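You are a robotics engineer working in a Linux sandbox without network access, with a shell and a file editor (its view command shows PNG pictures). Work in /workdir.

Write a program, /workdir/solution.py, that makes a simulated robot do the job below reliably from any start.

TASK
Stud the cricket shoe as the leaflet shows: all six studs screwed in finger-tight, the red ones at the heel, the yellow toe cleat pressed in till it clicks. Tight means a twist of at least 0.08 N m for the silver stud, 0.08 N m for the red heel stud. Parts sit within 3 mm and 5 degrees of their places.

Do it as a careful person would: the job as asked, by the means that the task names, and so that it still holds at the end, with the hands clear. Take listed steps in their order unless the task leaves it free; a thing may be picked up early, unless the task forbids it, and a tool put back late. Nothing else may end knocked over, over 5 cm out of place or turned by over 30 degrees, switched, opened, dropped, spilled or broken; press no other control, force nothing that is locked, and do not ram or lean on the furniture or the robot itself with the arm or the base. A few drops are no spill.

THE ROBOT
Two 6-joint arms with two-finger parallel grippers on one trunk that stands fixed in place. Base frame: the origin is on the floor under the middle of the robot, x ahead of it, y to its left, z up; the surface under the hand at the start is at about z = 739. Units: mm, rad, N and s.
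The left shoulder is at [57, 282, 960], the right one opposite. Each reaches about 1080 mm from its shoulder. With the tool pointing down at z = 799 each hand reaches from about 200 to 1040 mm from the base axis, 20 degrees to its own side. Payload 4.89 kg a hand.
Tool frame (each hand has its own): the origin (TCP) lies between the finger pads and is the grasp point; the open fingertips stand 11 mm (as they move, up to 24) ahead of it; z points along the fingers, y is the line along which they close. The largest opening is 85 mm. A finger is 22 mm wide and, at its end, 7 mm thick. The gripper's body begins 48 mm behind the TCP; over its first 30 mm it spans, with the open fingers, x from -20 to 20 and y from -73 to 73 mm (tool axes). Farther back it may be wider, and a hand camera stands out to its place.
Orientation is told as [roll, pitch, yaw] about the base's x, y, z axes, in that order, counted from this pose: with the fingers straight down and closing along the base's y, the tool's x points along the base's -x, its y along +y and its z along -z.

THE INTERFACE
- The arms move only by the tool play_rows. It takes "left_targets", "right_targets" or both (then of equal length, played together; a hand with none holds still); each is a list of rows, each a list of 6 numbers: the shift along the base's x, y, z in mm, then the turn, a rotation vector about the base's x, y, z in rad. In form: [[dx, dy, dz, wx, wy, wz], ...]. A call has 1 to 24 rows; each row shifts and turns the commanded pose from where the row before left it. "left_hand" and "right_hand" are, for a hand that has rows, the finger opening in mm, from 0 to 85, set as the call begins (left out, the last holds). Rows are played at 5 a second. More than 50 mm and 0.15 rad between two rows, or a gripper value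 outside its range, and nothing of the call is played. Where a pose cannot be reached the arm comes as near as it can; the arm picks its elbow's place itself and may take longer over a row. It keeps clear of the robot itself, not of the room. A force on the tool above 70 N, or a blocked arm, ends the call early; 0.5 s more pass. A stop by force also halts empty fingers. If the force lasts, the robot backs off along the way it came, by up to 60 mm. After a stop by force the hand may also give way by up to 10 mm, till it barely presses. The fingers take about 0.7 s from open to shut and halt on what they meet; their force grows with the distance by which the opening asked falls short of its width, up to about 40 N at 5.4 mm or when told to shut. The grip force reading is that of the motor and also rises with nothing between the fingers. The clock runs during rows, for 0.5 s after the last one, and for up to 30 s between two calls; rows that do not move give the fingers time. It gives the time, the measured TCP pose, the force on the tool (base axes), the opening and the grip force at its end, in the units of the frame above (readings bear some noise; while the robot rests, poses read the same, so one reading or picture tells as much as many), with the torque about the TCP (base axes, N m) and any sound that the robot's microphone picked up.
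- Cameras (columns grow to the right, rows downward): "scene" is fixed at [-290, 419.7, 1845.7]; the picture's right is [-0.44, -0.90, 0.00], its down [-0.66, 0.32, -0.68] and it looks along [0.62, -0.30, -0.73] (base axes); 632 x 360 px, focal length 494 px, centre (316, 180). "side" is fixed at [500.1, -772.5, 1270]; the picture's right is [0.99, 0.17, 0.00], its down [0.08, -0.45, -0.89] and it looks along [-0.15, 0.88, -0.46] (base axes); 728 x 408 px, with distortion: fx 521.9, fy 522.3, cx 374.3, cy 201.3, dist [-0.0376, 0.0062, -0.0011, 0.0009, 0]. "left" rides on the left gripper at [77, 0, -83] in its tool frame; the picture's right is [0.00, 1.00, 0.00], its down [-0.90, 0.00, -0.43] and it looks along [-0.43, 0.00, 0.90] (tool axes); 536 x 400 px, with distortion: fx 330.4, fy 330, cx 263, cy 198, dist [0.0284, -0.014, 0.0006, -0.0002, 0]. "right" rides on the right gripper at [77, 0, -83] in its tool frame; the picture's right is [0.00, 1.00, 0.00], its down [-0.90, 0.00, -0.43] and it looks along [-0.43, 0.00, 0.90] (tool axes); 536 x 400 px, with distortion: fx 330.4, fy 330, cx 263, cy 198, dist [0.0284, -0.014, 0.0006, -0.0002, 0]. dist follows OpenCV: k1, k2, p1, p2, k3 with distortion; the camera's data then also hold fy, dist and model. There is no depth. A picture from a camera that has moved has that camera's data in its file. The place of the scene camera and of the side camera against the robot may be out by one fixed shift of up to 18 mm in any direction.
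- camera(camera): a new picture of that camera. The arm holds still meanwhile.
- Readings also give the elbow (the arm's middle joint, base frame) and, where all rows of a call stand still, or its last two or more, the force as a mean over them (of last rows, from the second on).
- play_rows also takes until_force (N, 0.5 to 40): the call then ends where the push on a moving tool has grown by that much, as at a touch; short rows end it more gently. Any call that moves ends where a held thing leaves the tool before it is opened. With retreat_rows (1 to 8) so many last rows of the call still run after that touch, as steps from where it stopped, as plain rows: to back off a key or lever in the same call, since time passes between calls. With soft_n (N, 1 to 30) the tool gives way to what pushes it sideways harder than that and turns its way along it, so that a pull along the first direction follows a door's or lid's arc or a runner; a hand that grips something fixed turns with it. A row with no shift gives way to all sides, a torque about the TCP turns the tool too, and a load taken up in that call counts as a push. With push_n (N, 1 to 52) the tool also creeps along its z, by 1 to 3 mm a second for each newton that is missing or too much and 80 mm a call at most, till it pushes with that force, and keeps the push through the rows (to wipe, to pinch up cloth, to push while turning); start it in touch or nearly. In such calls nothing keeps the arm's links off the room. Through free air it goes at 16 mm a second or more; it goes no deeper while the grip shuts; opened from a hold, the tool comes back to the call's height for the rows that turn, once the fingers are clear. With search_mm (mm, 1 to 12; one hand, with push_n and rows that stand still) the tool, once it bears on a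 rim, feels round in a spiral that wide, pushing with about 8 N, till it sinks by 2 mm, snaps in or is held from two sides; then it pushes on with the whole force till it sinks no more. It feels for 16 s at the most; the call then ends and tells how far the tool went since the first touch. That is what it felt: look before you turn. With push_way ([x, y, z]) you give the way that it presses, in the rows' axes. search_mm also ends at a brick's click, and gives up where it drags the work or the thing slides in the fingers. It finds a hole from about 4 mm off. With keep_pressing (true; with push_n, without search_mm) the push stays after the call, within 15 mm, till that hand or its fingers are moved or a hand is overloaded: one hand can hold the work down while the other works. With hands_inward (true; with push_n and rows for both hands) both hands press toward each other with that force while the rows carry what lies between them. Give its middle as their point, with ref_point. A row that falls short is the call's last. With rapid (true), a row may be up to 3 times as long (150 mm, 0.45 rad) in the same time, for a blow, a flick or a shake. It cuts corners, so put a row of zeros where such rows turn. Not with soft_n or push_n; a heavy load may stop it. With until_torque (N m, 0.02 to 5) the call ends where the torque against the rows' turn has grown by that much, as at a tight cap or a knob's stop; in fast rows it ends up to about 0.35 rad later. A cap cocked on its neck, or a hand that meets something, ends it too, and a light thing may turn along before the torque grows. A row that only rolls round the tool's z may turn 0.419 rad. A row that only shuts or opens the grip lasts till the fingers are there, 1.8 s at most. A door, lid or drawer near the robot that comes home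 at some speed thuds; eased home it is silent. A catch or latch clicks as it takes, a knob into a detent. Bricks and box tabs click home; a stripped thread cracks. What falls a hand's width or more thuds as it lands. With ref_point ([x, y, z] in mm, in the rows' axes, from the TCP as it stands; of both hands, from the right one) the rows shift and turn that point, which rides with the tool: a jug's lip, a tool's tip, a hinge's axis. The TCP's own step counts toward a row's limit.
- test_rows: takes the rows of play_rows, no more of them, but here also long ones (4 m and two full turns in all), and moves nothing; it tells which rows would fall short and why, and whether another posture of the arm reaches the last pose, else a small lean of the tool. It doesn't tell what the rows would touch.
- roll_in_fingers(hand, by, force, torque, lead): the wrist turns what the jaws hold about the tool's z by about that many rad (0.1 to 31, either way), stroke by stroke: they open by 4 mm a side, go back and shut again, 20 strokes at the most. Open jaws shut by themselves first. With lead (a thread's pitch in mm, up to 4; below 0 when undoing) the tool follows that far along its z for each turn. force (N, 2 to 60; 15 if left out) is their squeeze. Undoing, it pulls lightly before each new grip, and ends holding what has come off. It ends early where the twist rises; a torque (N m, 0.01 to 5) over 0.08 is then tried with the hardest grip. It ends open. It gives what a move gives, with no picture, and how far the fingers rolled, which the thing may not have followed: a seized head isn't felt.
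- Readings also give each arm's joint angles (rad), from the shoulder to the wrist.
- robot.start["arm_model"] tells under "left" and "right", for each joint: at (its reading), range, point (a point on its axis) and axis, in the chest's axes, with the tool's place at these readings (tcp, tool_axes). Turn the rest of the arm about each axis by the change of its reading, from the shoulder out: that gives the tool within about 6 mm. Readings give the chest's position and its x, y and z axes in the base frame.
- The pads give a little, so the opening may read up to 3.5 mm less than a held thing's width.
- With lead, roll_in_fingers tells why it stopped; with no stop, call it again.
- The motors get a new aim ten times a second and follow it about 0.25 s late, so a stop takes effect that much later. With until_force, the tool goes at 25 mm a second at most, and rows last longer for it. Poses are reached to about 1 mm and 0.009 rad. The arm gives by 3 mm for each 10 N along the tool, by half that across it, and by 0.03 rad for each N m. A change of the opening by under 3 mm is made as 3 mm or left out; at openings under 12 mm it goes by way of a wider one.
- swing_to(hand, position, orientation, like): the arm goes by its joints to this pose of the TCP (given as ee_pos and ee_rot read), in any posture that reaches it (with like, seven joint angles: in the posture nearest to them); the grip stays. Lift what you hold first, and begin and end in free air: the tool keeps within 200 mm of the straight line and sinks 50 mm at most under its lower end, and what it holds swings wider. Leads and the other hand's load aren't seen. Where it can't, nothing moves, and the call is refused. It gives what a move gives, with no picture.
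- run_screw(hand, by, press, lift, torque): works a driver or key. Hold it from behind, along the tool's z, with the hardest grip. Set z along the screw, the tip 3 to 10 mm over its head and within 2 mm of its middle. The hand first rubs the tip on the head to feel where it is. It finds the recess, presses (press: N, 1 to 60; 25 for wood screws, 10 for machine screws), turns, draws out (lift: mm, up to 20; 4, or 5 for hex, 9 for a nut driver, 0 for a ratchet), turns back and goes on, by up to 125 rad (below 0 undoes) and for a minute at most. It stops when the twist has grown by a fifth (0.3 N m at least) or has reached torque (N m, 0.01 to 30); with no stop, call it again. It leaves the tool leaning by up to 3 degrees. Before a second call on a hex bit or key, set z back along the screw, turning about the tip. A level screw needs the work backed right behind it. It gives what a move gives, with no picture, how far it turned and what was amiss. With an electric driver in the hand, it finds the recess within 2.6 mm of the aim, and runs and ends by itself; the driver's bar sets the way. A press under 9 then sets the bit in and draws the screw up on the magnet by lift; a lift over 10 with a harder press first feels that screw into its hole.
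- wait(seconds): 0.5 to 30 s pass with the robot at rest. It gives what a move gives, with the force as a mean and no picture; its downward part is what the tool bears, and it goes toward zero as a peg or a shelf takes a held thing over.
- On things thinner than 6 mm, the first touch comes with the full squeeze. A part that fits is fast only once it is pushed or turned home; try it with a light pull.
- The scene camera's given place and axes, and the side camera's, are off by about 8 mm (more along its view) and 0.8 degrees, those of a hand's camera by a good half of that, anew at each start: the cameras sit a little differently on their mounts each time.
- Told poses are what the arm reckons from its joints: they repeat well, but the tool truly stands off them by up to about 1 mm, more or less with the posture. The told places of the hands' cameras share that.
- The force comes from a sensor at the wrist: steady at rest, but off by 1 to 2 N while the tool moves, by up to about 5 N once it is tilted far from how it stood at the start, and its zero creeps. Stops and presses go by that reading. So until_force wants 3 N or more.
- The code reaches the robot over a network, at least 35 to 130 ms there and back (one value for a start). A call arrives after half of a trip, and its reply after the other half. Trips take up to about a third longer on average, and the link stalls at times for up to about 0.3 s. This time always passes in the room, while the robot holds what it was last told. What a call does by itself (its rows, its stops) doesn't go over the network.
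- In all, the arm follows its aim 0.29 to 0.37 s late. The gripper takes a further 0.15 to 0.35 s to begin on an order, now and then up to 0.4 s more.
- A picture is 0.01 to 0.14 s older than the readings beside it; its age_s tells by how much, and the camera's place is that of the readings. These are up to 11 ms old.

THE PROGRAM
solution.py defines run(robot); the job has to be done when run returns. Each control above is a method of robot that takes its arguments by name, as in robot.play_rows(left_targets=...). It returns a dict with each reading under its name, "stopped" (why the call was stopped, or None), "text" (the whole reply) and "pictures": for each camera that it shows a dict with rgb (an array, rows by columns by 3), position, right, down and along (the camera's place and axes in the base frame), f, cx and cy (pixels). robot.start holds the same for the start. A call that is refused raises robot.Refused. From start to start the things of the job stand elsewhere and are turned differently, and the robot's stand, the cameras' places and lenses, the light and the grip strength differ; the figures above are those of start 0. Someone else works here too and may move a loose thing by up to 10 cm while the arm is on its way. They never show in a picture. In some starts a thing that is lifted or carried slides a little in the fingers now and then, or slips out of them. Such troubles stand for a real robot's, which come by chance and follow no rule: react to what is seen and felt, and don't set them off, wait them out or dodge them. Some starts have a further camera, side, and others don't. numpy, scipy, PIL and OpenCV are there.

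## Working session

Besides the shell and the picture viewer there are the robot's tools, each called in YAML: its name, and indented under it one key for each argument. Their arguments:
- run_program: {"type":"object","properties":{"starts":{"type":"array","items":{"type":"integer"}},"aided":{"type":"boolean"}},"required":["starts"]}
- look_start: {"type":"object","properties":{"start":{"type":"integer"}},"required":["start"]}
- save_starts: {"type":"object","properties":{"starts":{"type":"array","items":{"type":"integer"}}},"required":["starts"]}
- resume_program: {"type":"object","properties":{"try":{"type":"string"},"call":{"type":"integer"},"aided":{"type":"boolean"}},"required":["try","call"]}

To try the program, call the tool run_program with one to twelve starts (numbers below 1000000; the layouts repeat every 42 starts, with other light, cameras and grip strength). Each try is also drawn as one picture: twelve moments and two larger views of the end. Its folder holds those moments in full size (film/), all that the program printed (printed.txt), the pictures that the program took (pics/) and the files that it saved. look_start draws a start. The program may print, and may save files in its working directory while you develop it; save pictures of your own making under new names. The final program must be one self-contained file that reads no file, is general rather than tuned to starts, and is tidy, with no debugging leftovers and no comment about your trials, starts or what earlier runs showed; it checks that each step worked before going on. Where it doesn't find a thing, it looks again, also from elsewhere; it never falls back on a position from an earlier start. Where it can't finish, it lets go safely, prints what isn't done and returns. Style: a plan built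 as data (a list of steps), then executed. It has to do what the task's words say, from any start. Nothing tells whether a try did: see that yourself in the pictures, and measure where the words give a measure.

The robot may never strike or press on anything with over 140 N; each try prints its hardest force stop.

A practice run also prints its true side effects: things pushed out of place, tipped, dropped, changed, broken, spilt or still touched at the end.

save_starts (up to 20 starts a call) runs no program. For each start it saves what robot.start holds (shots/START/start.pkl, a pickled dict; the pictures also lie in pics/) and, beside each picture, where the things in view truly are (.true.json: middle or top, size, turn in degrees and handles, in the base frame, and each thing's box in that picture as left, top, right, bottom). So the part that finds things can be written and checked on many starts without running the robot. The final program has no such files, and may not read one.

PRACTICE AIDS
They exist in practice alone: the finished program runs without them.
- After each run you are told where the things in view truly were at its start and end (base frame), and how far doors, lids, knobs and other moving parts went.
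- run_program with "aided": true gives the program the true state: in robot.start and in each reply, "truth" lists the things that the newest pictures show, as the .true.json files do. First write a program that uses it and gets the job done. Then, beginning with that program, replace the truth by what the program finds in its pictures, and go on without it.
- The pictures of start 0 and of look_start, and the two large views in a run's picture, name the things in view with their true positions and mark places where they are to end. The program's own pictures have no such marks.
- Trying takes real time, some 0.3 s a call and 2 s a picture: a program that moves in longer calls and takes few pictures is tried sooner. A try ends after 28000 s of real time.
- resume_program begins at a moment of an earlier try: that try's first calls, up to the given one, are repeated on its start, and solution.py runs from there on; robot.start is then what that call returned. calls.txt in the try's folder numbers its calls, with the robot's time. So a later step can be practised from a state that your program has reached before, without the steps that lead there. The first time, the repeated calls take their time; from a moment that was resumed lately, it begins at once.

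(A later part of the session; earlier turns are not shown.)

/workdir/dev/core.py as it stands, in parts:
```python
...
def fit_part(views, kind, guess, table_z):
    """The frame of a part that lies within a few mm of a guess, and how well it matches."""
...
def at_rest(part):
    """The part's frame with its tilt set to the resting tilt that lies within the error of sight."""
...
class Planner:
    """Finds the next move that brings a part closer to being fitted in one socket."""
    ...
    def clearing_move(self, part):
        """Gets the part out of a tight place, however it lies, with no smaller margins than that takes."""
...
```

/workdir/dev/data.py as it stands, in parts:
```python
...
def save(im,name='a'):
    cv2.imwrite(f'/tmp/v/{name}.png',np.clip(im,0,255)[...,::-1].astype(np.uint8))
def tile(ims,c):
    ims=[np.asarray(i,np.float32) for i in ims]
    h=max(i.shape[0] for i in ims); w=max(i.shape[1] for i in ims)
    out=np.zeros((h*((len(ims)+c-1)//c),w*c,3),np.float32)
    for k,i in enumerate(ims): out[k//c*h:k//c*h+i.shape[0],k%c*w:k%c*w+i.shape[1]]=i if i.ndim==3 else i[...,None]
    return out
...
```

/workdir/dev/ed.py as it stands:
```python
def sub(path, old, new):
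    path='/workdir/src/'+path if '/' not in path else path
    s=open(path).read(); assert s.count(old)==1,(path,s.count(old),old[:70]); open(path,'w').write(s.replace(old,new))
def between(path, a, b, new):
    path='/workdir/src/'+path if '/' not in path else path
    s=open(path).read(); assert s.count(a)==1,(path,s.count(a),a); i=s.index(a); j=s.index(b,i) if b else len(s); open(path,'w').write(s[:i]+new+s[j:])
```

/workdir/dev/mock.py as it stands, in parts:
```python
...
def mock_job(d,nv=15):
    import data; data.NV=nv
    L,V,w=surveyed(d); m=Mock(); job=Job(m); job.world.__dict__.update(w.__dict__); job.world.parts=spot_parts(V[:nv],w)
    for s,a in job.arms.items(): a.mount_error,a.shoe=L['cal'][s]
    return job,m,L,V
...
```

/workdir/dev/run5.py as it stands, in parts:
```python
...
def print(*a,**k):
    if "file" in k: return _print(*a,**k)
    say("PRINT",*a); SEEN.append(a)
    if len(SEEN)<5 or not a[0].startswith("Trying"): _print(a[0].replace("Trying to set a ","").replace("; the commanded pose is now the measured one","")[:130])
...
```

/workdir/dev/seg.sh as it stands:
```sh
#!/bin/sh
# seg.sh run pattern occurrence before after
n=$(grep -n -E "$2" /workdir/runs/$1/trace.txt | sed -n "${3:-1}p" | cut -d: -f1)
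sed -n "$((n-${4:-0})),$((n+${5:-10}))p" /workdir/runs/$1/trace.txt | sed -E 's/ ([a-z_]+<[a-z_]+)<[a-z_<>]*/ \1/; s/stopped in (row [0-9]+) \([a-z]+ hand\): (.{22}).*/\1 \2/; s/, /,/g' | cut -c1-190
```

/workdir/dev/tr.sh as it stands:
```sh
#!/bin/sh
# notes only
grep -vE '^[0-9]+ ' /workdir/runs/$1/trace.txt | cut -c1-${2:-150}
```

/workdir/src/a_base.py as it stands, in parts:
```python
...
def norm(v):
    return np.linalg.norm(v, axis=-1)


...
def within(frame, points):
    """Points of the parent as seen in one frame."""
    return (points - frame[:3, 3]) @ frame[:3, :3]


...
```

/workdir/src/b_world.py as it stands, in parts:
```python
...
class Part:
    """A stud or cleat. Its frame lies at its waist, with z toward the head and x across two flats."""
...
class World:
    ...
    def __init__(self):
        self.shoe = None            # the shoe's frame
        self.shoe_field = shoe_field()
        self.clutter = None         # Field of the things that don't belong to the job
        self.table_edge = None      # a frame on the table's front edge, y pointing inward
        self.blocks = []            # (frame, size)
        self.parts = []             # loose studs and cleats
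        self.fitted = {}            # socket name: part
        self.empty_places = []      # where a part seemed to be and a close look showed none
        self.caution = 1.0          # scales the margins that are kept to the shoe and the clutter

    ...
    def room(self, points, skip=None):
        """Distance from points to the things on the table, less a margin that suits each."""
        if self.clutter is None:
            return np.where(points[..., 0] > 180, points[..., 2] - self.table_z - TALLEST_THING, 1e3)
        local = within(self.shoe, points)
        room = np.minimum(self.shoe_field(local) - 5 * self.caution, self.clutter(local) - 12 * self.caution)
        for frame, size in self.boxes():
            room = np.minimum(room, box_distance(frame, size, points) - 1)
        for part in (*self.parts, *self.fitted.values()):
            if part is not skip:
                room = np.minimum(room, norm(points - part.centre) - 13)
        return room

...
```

```bash
cd /workdir && sh dev/tr.sh 024_start14 170 | grep -v "^   TRUE" | tail -n +32 | head -50; cat dev/mock.py; cat dev/t_mc.py
```

```text
   > fit_part silver [365.14 -43.2  768.49] tilt 154 match 0.03 off guess [-6.68  0.15 12.07]
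PRINT Trying to set a silver stud in the near front socket: no silver part is where one was seen.
===== near front 535.8
   > fit_part silver [338.88  -6.79 752.89] tilt 100 match 0.36 off guess [ 2.02 -1.26 -2.17]
PICK left lean 40 put lean 60 to tilt 0 cost 2.7 open 23 [ -62.84 -191.92    7.83]
   > track silver shift(tool) [ 0.14 -0.08  0.08] match 0.28 at [ 5.87  0.39 62.8 ]
   > track silver shift(tool) [ 0.07 -0.39  0.06] match 0.37 at [ 0.83  0.   22.27]
   > fit_part silver [319.19 -37.97 756.91] tilt 1 match 0.50 off guess [ 3.76 -1.37  1.85]
PICK left lean 0 put lean 0 to tilt 0 cost -6.6 open 27 [ -30.81 -210.18   11.85]
   > track silver shift(tool) [ 0.41 -0.08  0.24] match 0.40 at [ 0.36 -0.03 65.09]
PRINT Trying to set a silver stud in the near front socket: the left hand was stopped: stopped in row 7 (left hand): the held thing left the tool; the commanded pose is n
===== near front 614.3
SEARCH from [ -48.75 -177.85   89.14]
FOUND [('silver', [-86.0, -186.0, 10.0])]
   > fit_part silver [348.34  16.58 752.99] tilt 100 match 0.41 off guess [ 2.5   0.51 -2.07]
PRINT Trying to set a silver stud in the near front socket: no hand can get at the silver part.
===== near front 689.0
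   > fit_part silver [348.55  16.19 752.74] tilt 99 match 0.40 off guess [ 0.21 -0.39 -0.24]
PRINT Trying to set a silver stud in the near front socket: no hand can get at the silver part.
===== near front 700.2
   > fit_part silver [348.48  16.17 752.81] tilt 99 match 0.38 off guess [-0.07 -0.02  0.07]
PRINT Trying to set a silver stud in the near front socket: no hand can get at the silver part.
===== near front 711.6
   > fit_part silver [348.43  16.16 753.  ] tilt 99 match 0.41 off guess [ 2.68  2.08 -2.06]
PRINT Trying to set a silver stud in the near front socket: no hand can get at the silver part.
===== near front 723.4
   > fit_part silver [348.24  16.51 752.99] tilt 100 match 0.40 off guess [-0.19  0.35 -0.01]
PRINT Trying to set a silver stud in the near front socket: no hand can get at the silver part.
===== near front 734.2
   > fit_part silver [348.24  16.21 752.75] tilt 99 match 0.40 off guess [ 2.49  2.13 -2.31]
PRINT Trying to set a silver stud in the near front socket: no hand can get at the silver part.
===== near front 745.6
   > fit_part silver [348.38  16.18 752.56] tilt 99 match 0.42 off guess [ 2.63  2.1  -2.5 ]
PRINT Trying to set a silver stud in the near front socket: no hand can get at the silver part.
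===== near front 756.6
   > fit_part silver [348.3   16.18 752.69] tilt 99 match 0.41 off guess [-0.08  0.    0.13]
PRINT Trying to set a silver stud in the near front socket: no hand can get at the silver part.
===== near front 766.9
   > fit_part silver [348.29  16.32 752.82] tilt 100 match 0.39 off guess [-0.01  0.14  0.13]
PRINT Trying to set a silver stud in the near front socket: no hand can get at the silver part.
===== near front 777.5
   > fit_part silver [348.35  16.15 752.83] tilt 99 match 0.41 off guess [ 0.07 -0.17  0.  ]
PRINT Trying to set a silver stud in the near front socket: no hand can get at the silver part.
===== near front 788.7
   > fit_part silver [348.17  16.46 753.2 ] tilt 100 match 0.35 off guess [-0.18  0.31  0.38]
PRINT Trying to set a silver stud in the near front socket: no hand can get at the silver part.
===== near front 798.9
   > fit_part silver [348.33  16.22 752.62] tilt 99 match 0.43 off guess [ 2.58  2.14 -2.44]
PRINT Trying to set a silver stud in the near front socket: no hand can get at the silver part.
===== near front 810.1
from data import *
import os
class Mock:
    class Refused(Exception): pass
    def __init__(s):
        s.T={'left':pose((390,500,1200),FINGERS_DOWN),'right':pose((390,-500,1200),FINGERS_DOWN)}; s.w={'left':85.,'right':85.}; s.rows=0; s.start=s.reply()
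    def reply(s):
        r={'stopped':None,'text':''}
        for k,T in s.T.items():
            r[k+'_ee_pos']=place_of(T).copy(); r[k+'_ee_rot']=Rotation.from_matrix(T[:3,:3]@FINGERS_DOWN).as_euler('xyz'); r[k+'_gripper_width']=s.w[k]; r[k+'_force']=r[k+'_torque']=np.zeros(3)
        return r
    def play_rows(s,**k):
        for h in s.T:
            for r in k.get(h+'_targets',[]): s.T[h]=pose(place_of(s.T[h])+r[:3],turn(r[3:])@s.T[h][:3,:3]); s.rows+=1
            s.w[h]=k.get(h+'_hand',s.w[h])
        return s.reply()
def mock_job(d,nv=15):
    import data; data.NV=nv
    L,V,w=surveyed(d); m=Mock(); job=Job(m); job.world.__dict__.update(w.__dict__); job.world.parts=spot_parts(V[:nv],w)
    for s,a in job.arms.items(): a.mount_error,a.shoe=L['cal'][s]
    return job,m,L,V
def put(job,m,side,T,w=85.):
    m.T[side]=T; m.w[side]=w; job.body.readings=m.reply()
from mock import *
from multiprocessing import Pool
cv2.setNumThreads(1)
def one(d):
    job,m,L,V=mock_job(d); w=job.world; w.parts=[]; out=[]
    rnd=np.random.default_rng(int(sys.argv[2])); P={k:Planner(w,list(job.arms.values()),s,k) for k,s in(('silver','near front'),('red','near heel'),('yellow','toe'))}
    while len(out)<int(sys.argv[1]):
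        k=['silver','red','yellow'][rnd.integers(3)]; tilt=SHAPES[k].resting_tilts[[0,1,2,2,2,3,3,4][rnd.integers(8)]]
        R=Rotation.from_euler('ZYZ',[rnd.uniform(0,6.3),tilt,0 if tilt>1 else rnd.uniform(0,1)]).as_matrix()
        loc=np.array([rnd.uniform(-330,380),rnd.uniform(-260,150),waist_height(k,R)])
        f=pose(apply(w.shoe,[loc])[0],R); on=[s[2] for b,s in w.boxes() if outline_distance(b,s,place_of(f))<-4]
        if on: f[2,3]+=on[0]+.01; loc[2]+=on[0]
        gap=min(box_distance(b,s,apply(f,part_outline(k))).min() for b,s in w.boxes()); cl=w.clutter(loc*(1,1,0))
        if gap<0 or cl<6 or w.shoe_field(loc)<10 or within(w.table_edge,place_of(f))[1]<5: continue
        if gap>8 and cl>25 and rnd.uniform()>(.08 if loc[1]<-70 else .25): continue
        if gap>8 and cl<=25 and rnd.uniform()>.3: continue
        if on and rnd.uniform()>.25: continue
        p=Part(k,f); w.parts=[p]; t=time.time()
        what='fit' if P[k].fitting_pick(p,f) else 'stand' if P[k].standing_move(p,f) else 'lay' if P[k].laying_move(p) else 'clear' if P[k].clearing_move(p) else 'NONE'
        if what=='NONE':
            w.caution=.1; what='dare' if P[k].clearing_move(p) else what; w.caution=1
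        nv=max(len(a.viewpoints(p.centre,(165,215,280,360),steepest=0.8)[0]) for a in job.arms.values()) if loc[1]>-75 else 99
        out.append((d[-7:],k[0],round(np.degrees(tilt)),loc.round().astype(int).tolist(),round(gap),round(float(cl)),what,nv,round(time.time()-t)))
    return out
with Pool(2) as p: R=sum(p.map(one,['/workdir/runs/'+a for a in sys.argv[3:]]),[])
from collections import Counter
print(Counter(r[6] for r in R),'slowest',sorted(r[8] for r in R)[-4:])
for r in R:
    if r[6]=='NONE' or r[7]<3: print(*r)
```

```bash
cd /workdir && sh dev/tr.sh 024_start14 170 | grep -E "SEARCH|FOUND|PRINT" | head -8; cd dev; cat > /tmp/t14.py <<'EOF'
import sys; sys.path.insert(0,'/workdir/dev')
from mock import *
job,m,L,V=mock_job('/workdir/runs/024_start14'); w=job.world
for p in w.parts: print(p.kind,p.centre,within(w.shoe,p.centre))
for t in V[-1].truth: print(t['name'],t['centre'],t['size'],t['tilt'])
save(tile([V[-1].rgb,V[-2].rgb],2))
EOF
python /tmp/t14.py
```

```text
PRINT Trying to set a silver stud in the near ball socket: the fingers missed the silver part.
PRINT Trying to set a silver stud in the near front socket: no silver part is where one was seen.
PRINT Trying to set a silver stud in the near front socket: the left hand was stopped: stopped in row 7 (left hand): the held thing left the tool; the commanded pose is n
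SEARCH from [ -48.75 -177.85   89.14]
FOUND [('silver', [-86.0, -186.0, 10.0])]
PRINT Trying to set a silver stud in the near front socket: no hand can get at the silver part.
PRINT Trying to set a silver stud in the near front socket: no hand can get at the silver part.
PRINT Trying to set a silver stud in the near front socket: no hand can get at the silver part.
yellow [344.74  36.15 755.06] [-106. -188.   10.]
red [429.65  54.34 755.06] [-128. -104.   10.]
silver [ 403.78 -296.85  755.06] [ 224. -114.   10.]
red [ 312.12 -198.62  755.06] [ 130. -210.   10.]
silver [ 294.04 -155.76  755.06] [  88. -230.   10.]
silver [417.64 142.97 755.06] [-216. -120.   10.]
silver [369.2  -43.04 755.06] [ -28. -160.   10.]
silver stud [498.0, -84.0, 921.0] [18.0, 18.0, 20.0] 0
silver stud [349.0, 18.0, 753.0] [18.0, 18.0, 20.0] 99
silver stud [553.0, -134.0, 921.0] [18.0, 18.0, 20.0] 0
silver stud [559.0, -86.0, 921.0] [18.0, 18.0, 20.0] 0
red heel stud [433.0, 55.0, 753.0] [18.0, 18.0, 24.0] 99
red heel stud [310.0, -199.0, 753.0] [18.0, 18.0, 24.0] 99
yellow toe cleat [345.0, 37.0, 752.0] [15.0, 15.0, 18.0] 90
short stud block [388.0, 67.0, 754.0] [130.0, 44.0, 18.0] 0
long stud block [381.0, -163.0, 754.0] [175.0, 44.0, 18.0] 0
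orange nozzle [438.0, 256.0, 789.0] [33.0, 68.0, 88.0] 0
orange nozzle [486.0, 329.0, 789.0] [33.0, 68.0, 88.0] 0
short air duct [610.0, 249.0, 778.0] [33.0, 45.0, 66.0] 0
orange clamp knob [353.0, -382.0, 753.0] [34.0, 34.0, 17.0] 0
black riser [443.0, -375.0, 766.0] [30.0, 44.0, 43.0] 0
stud leaflet [758.0, -26.0, 877.0] [420.0, 193.0, 265.0] 0
long air duct [612.0, 319.0, 805.0] [33.0, 45.0, 121.0] 0
```

View /tmp/v/a.png

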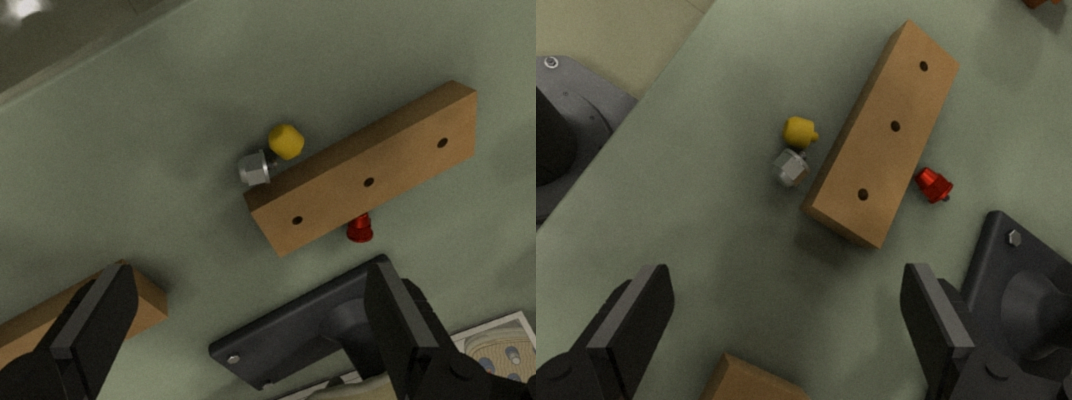

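```bash
cd /workdir && python - <<'EOF'
import sys; sys.path.insert(0,'dev')
from ed import *
sub('b_world.py',"norm(points - part.centre) - 13)","norm(points - part.centre) - 8 - 5 * self.caution)")
sub('b_world.py',"# scales the margins that are kept to the shoe and the clutter","# scales the margins that are kept to the things")
EOF
sh dev/build.sh src/z_run.py dev/run5.py; cat > /tmp/t14.py <<'EOF'
import sys; sys.path.insert(0,'/workdir/dev')
from mock import *
job,m,L,V=mock_job('/workdir/runs/024_start14'); w=job.world
w.parts=[p for p in w.parts if p.kind!='silver']
f,s=fit_part(V[-3:],'silver',np.array([348.3,16.2,752.7]),w.table_z); p=Part('silver',at_rest(Part('silver',f))); w.parts.append(p)
P=Planner(w,list(job.arms.values()),'near front','silver'); t=time.time()
mv=P.clearing_move(p); print(time.time()-t, mv and (mv.pick.arm.side,mv.pick.cost,mv.pick.opening,mv.pick.grasp.tool,mv.frame[:3,3]))
EOF
python /tmp/t14.py; for s in 6 14 15 16; do echo == $s; sh dev/seg.sh 024_start$s "fingers missed" 1 12 0; done
```

```text
0.8985161781311035 None
== 6
331 717.0 l travel<look_from 9 [594.1,-137.9,898.2] [-0.002,-0.452,3.141] F [0.0,-1.9,1.5] Tz -0.1 w 24.9 0.0
332 camera left view 49
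   > fit_part red [ 500.45 -138.3   741.14] tilt 97 match 0.51 off guess [ 2.09  1.79 -1.85]
   TRUE red he [500.0,-138.0,741.0] yaw -152.0 tilt 99 [730.0,752.0]
PICK left lean 53 put lean 53 to tilt 99 cost 13.7 open 33 [98.19 14.08  8.15]
333 722.2 l grip<take 1 [594.0,-138.1,898.3] [-0.002,-0.451,3.141] F [-0.1,-2.0,1.3] Tz -0.1 w 32.8 0.0
334 727.7 l travel<take 20 [486.3,-183.0,785.0] [0.005,0.918,-1.846] F [-1.6,-0.7,-1.5] Tz -0.15 w 32.8 0.0
335 camera left view 50
   > track red shift(tool) [-0.21 -0.   -0.11] match 0.40 at [-6.38  1.15 63.87]
336 730.2 l glide<come_down 4 [494.2,-156.9,764.1] [0.005,0.918,-1.846] F [-1.3,-1.3,-1.1] Tz -0.11 w 32.8 0.2
337 733.4 l glide<come_down 12 [494.1,-157.1,756.2] [0.005,0.918,-1.846] F [-1.6,-1.1,-0.4] Tz -0.12 w 32.8 0.1
338 734.9 l grip<take 1 [494.1,-157.1,756.2] [0.005,0.918,-1.846] F [-1.8,-0.6,-0.5] Tz -0.15 w 0.0 28.4
PRINT Trying to set a red stud in the far heel socket: the fingers missed the red part.
== 14
170 360.4 l travel<look_from 6 [369.7,-42.6,831.4] [0.0,-0.279,1.569] F [-0.1,0.6,0.3] Tz 0.0 w 24.8 0.1
171 camera left view 29
   > fit_part silver [371.83 -43.35 756.42] tilt 3 match 0.56 off guess [ 0.45 -4.22  1.36]
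   TRUE silver [372.0,-44.0,755.0] yaw 60.0 tilt 0 [745.0,764.0]
PICK left lean 0 put lean 0 to tilt 0 cost -6.6 open 27 [ -27.81 -157.36   11.36]
172 364.6 l grip<take 1 [369.5,-42.3,831.2] [0.0,-0.279,1.569] F [-0.1,0.1,0.3] Tz 0.0 w 27.5 0.0
173 370.1 l travel<take 24 [371.7,-43.1,821.7] [-0.007,-0.002,-1.597] F [-0.6,-0.1,0.3] Tz 0.01 w 27.5 0.0
174 camera left view 30
   > track silver shift(tool) [-0.27 -0.64 -0.17] match 0.46 at [-0.12  0.59 65.28]
175 372.6 l glide<come_down 4 [372.0,-43.0,786.9] [-0.005,-0.002,-1.595] F [-1.0,0.5,0.3] Tz 0.0 w 27.5 0.2
176 375.6 l glide<come_down 12 [371.4,-43.2,778.8] [-0.007,-0.002,-1.595] F [-0.1,-0.1,0.1] Tz 0.01 w 27.5 0.1
177 377.1 l grip<take 1 [371.4,-43.3,778.9] [0.002,-0.005,-1.595] F [0.1,-0.5,0.1] Tz 0.0 w 0.0 33.1
PRINT Trying to set a silver stud in the near ball socket: the fingers missed the silver part.
== 15
217 334.3 r travel<look_from 6 [775.3,-292.7,816.8] [0.004,-0.279,1.047] F [0.4,1.3,-1.0] Tz -0.01 w 24.8 0.1
218 camera right view 23
   > fit_part silver [ 774.02 -289.97  743.13] tilt 2 match 0.55 off guess [ 1.43 -0.62  2.62]
   TRUE silver [774.0,-290.0,740.0] yaw -81.0 tilt 0 [730.0,750.0]
PICK right lean 7 put lean -7 to tilt 0 cost -6.6 open 27 [ 210.78 -118.65   12.62]
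219 338.4 r grip<take 1 [775.3,-292.6,816.7] [0.004,-0.279,1.047] F [0.1,1.2,-1.0] Tz -0.02 w 27.6 0.0
220 339.7 r travel<take 3 [771.3,-297.0,808.2] [0.002,-0.119,1.169] F [0.2,1.4,-0.5] Tz 0.02 w 27.6 0.1
221 camera right view 24
   > track silver shift(tool) [0.42 0.25 0.22] match 0.32 at [ 0.24  0.11 65.5 ]
222 342.2 r glide<come_down 4 [771.9,-292.5,772.7] [0.002,-0.119,1.169] F [-0.2,1.1,-0.9] Tz 0.01 w 27.6 0.1
223 345.2 r glide<come_down 11 [772.1,-292.8,765.8] [0.002,-0.119,1.169] F [-0.3,1.3,-1.3] Tz 0.01 w 27.6 0.1
224 346.7 r grip<take 1 [772.0,-292.8,765.8] [-0.002,-0.128,1.169] F [-0.3,1.4,-0.7] Tz 0.0 w 0.0 28.9
PRINT Trying to set a silver stud in the far front socket: the fingers missed the silver part.
== 16
267 camera left view 41
   > fit_part silver [ 464.76 -173.98  755.54] tilt 99 match 0.35 off guess [ 0.2  -0.53 -1.9 ]
   TRUE silver [465.0,-172.0,756.0] yaw -110.0 tilt 99 [745.0,766.0]
PICK left lean 32 put lean -32 to tilt 99 cost 3.6 open 29 [124.51  -7.76   8.1 ]
268 561.9 l grip<take 1 [452.9,-238.3,850.1] [-0.461,0.314,-2.772] F [0.0,0.3,0.1] Tz -0.01 w 27.7 0.1
269 567.7 l travel<take 24 [396.6,-215.2,848.3] [0.246,-0.216,0.588] F [0.3,0.0,0.1] Tz 0.01 w 27.7 0.0
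270 570.5 l travel<take 10 [461.4,-209.7,811.1] [-0.002,-0.55,1.471] F [-0.3,0.4,0.3] Tz -0.03 w 27.7 0.1
271 camera left view 42
   > track silver shift(tool) [0.14 0.16 0.07] match 0.35 at [-1.55  0.35 66.12]
272 573.0 l glide<come_down 4 [463.2,-192.7,781.0] [-0.004,-0.55,1.471] F [0.1,-0.4,1.0] Tz 0.01 w 27.7 0.2
273 576.1 l glide<come_down 12 [463.2,-192.5,773.5] [-0.001,-0.551,1.472] F [0.3,0.1,1.4] Tz 0.02 w 27.7 0.0
274 577.7 l grip<take 1 [463.5,-193.4,775.4] [-0.005,-0.552,1.478] F [-0.1,-1.5,5.5] Tz -0.04 w 0.0 35.3
PRINT Trying to set a silver stud in the near front socket: the fingers missed the silver part.
```

```bash
cd /workdir && for s in 6 14 15 16; do echo == $s; sh dev/tr.sh 024_start$s 130 | grep -A8 -m1 "fingers missed"; done; grep -l "fingers missed" runs/02[12]*/trace.txt
```

```text
== 6
PRINT Trying to set a red stud in the far heel socket: the fingers missed the red part.
===== far heel 734.9
   > fit_part red [303.54 109.94 740.49] tilt 99 match 0.56 off guess [-0.73 -1.45 -2.5 ]
   TRUE red he [304.0, 110.0, 741.0] yaw 29.0 tilt 99 [730.0, 751.0]
PICK left lean 0 put lean 0 to tilt 99 cost -2.0 open 29 [-148.54 -184.72    7.5 ]
   > track red shift(tool) [-0.66  0.23 -0.3 ] match 0.43 at [ 6.7  -0.3  63.48]
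   > track red shift(tool) [-1.24  1.97 -0.82] match 0.18 at [ 6.82 -0.34 20.74]
   TRUE red he [397.0, 200.0, 785.0] yaw -127.0 tilt 99 [774.0, 796.0]
   > fit_part red [397.43 200.72 740.76] tilt 99 match 0.49 off guess [ 2.5   2.02 -2.23]
== 14
PRINT Trying to set a silver stud in the near ball socket: the fingers missed the silver part.
===== near ball 377.1
   > fit_part silver [419.97 138.9  756.32] tilt 1 match 0.54 off guess [ 2.51 -0.07  1.26]
   TRUE silver [420.0, 139.0, 755.0] yaw 71.0 tilt 0 [745.0, 764.0]
PICK left lean 0 put lean 0 to tilt 0 cost -4.7 open 27 [-212.04 -117.49   11.26]
   > track silver shift(tool) [ 0.21 -0.4   0.12] match 0.25 at [ 0.21 -0.36 64.38]
   > track silver shift(tool) [ 0.35 -0.39  0.3 ] match 0.35 at [-0.32  0.   22.2 ]
   TRUE silver [493.0, -71.0, 949.0] yaw 143.0 tilt 0 [939.0, 958.0]
OFFER socket shift [ 0.14 -0.   -0.03] tip [-0.03  0.05 -0.5 ] pulled [-0.1  0.   0.7]
== 15
PRINT Trying to set a silver stud in the far front socket: the fingers missed the silver part.
===== far front 346.7
   > fit_part silver [ 730.2  -138.7   755.49] tilt 1 match 0.69 off guess [ 0.58  0.5  -1.02]
   TRUE silver [731.0, -139.0, 752.0] yaw -71.0 tilt 0 [743.0, 762.0]
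PICK right lean 7 put lean -7 to tilt 0 cost -3.1 open 27 [  55.57 -145.37   24.98]
   > track silver shift(tool) [0.07 0.08 0.04] match 0.48 at [ 1.11 -0.37 65.57]
   > track silver shift(tool) [0.08 0.2  0.05] match 0.30 at [ 0.02  0.   22.02]
   TRUE silver [903.0, -104.0, 932.0] yaw 50.0 tilt 0 [923.0, 942.0]
OFFER socket shift [-0.32  0.26  0.13] tip [-0.08 -0.74  0.43] pulled [-0.1 -0.6  0.7]
== 16
PRINT Trying to set a silver stud in the near front socket: the fingers missed the silver part.
===== near front 577.7
   > fit_part silver [ 466.71 -166.82  754.91] tilt 100 match 0.33 off guess [-0.2   0.76 -2.53]
   TRUE silver [467.0, -165.0, 756.0] yaw -107.0 tilt 99 [745.0, 766.0]
PICK left lean 42 put lean -42 to tilt 99 cost 8.8 open 24 [117.25  -6.24   7.47]
   > track silver shift(tool) [-0.44  0.32 -0.2 ] match 0.36 at [12.05 -0.18 61.48]
   > track silver shift(tool) [ 0.01  1.68 -0.03] match 0.29 at [ 6.74 -0.36 20.93]
   TRUE silver [327.0, -248.0, 790.0] yaw 95.0 tilt 97 [780.0, 800.0]
   > fit_part silver [ 330.93 -268.4   755.04] tilt 99 match 0.36 off guess [ 0.18 -0.7  -2.4 ]
runs/022_start2/trace.txt
```

```bash
cd /workdir && for s in 024_start14 024_start15 022_start2; do echo == $s; sh dev/tr.sh $s 130 | grep -B2 -A4 -m1 "no .* part is where"; done; sh dev/tr.sh 024_start12 130 | grep -B4 -A1 "has moved" | head -40
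```

```text
== 024_start14
===== near front 526.3
   > fit_part silver [365.14 -43.2  768.49] tilt 154 match 0.03 off guess [-6.68  0.15 12.07]
PRINT Trying to set a silver stud in the near front socket: no silver part is where one was seen.
===== near front 535.8
   > fit_part silver [338.88  -6.79 752.89] tilt 100 match 0.36 off guess [ 2.02 -1.26 -2.17]
   TRUE silver [340.0, -8.0, 753.0] yaw 46.0 tilt 99 [740.0, 767.0]
PICK left lean 40 put lean 60 to tilt 0 cost 2.7 open 23 [ -62.84 -191.92    7.83]
== 024_start15
===== near front 720.2
   > fit_part silver [ 780.85 -286.71  738.54] tilt 40 match 0.02 off guess [ 6.83  3.26 -4.6 ]
PRINT Trying to set a silver stud in the near front socket: no silver part is where one was seen.
===== near front 728.2
   > fit_part silver [ 846.13 -325.34  738.78] tilt 101 match 0.31 off guess [ 1.29 -1.82 -1.73]
   TRUE silver [846.0, -327.0, 738.0] yaw -167.0 tilt 99 [725.0, 752.0]
PICK right lean 10 put lean 10 to tilt 99 cost -5.8 open 28 [253.95 -50.92   8.27]
== 022_start2
   > fit_part red [ 329.03 -296.17  749.36] tilt 100 match 0.48 off guess [ 0.37  1.91 -1.21]
   TRUE red he [329.0, -297.0, 749.0] yaw -170.0 tilt 99 [735.0, 762.0]
PICK left lean 11 put lean -10 to tilt 99 cost 9.0 open 35 [ 132.09 -137.65    8.79]
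   > track red shift(tool) [-3.41  0.88 -1.76] match 0.16 at [ 7.67 -0.83 63.49]
PRINT Trying to set a red stud in the near heel socket: the red part has moved.
===== near heel 1010.5
   > fit_part red [ 329.16 -296.44  749.33] tilt 99 match 0.47 off guess [ 0.49  1.64 -1.24]
   TRUE red he [329.0, -297.0, 749.0] yaw -170.0 tilt 99 [735.0, 762.0]
PICK left lean 11 put lean -10 to tilt 99 cost 9.6 open 35 [ 132.35 -137.52    8.76]
   > track red shift(tool) [ 0.15 -0.96  0.06] match 0.15 at [ 7.65 -1.55 63.32]
PRINT Trying to set a red stud in the near heel socket: the red part has moved.
===== near heel 1041.9
   > fit_part red [ 329.23 -296.38  749.11] tilt 100 match 0.51 off guess [-1.42  3.72 -1.45]
   TRUE red he [329.0, -297.0, 749.0] yaw -170.0 tilt 99 [735.0, 762.0]
PICK left lean 10 put lean -10 to tilt 99 cost 9.8 open 35 [ 132.29 -137.45    8.55]
   > track red shift(tool) [-0.14 -0.72 -0.08] match 0.16 at [ 8.28 -1.16 63.56]
PRINT Trying to set a red stud in the near heel socket: the red part has moved.
===== near heel 1071.0
   > fit_part red [ 329.07 -295.79  749.23] tilt 95 match 0.38 off guess [ 0.4   2.29 -1.33]
   TRUE red he [329.0, -297.0, 749.0] yaw -170.0 tilt 99 [735.0, 762.0]
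PICK left lean 10 put lean -10 to tilt 99 cost 13.3 open 35 [ 131.71 -137.62    8.67]
   > track red shift(tool) [ 0.29 -0.08  0.14] match 0.15 at [ 7.23 -1.11 63.61]
PRINT Trying to set a red stud in the near heel socket: the red part has moved.
===== near heel 1111.4
   > fit_part red [ 329.02 -295.77  749.24] tilt 94 match 0.39 off guess [ 0.35  2.31 -1.32]
   TRUE red he [329.0, -297.0, 749.0] yaw -170.0 tilt 99 [735.0, 762.0]
PICK left lean 11 put lean -10 to tilt 99 cost 12.2 open 30 [ 131.69 -137.67    8.68]
   > track red shift(tool) [0.43 0.16 0.22] match 0.14 at [ 7.62 -0.69 64.03]
PRINT Trying to set a red stud in the near heel socket: the red part has moved.
===== near heel 1149.5
```

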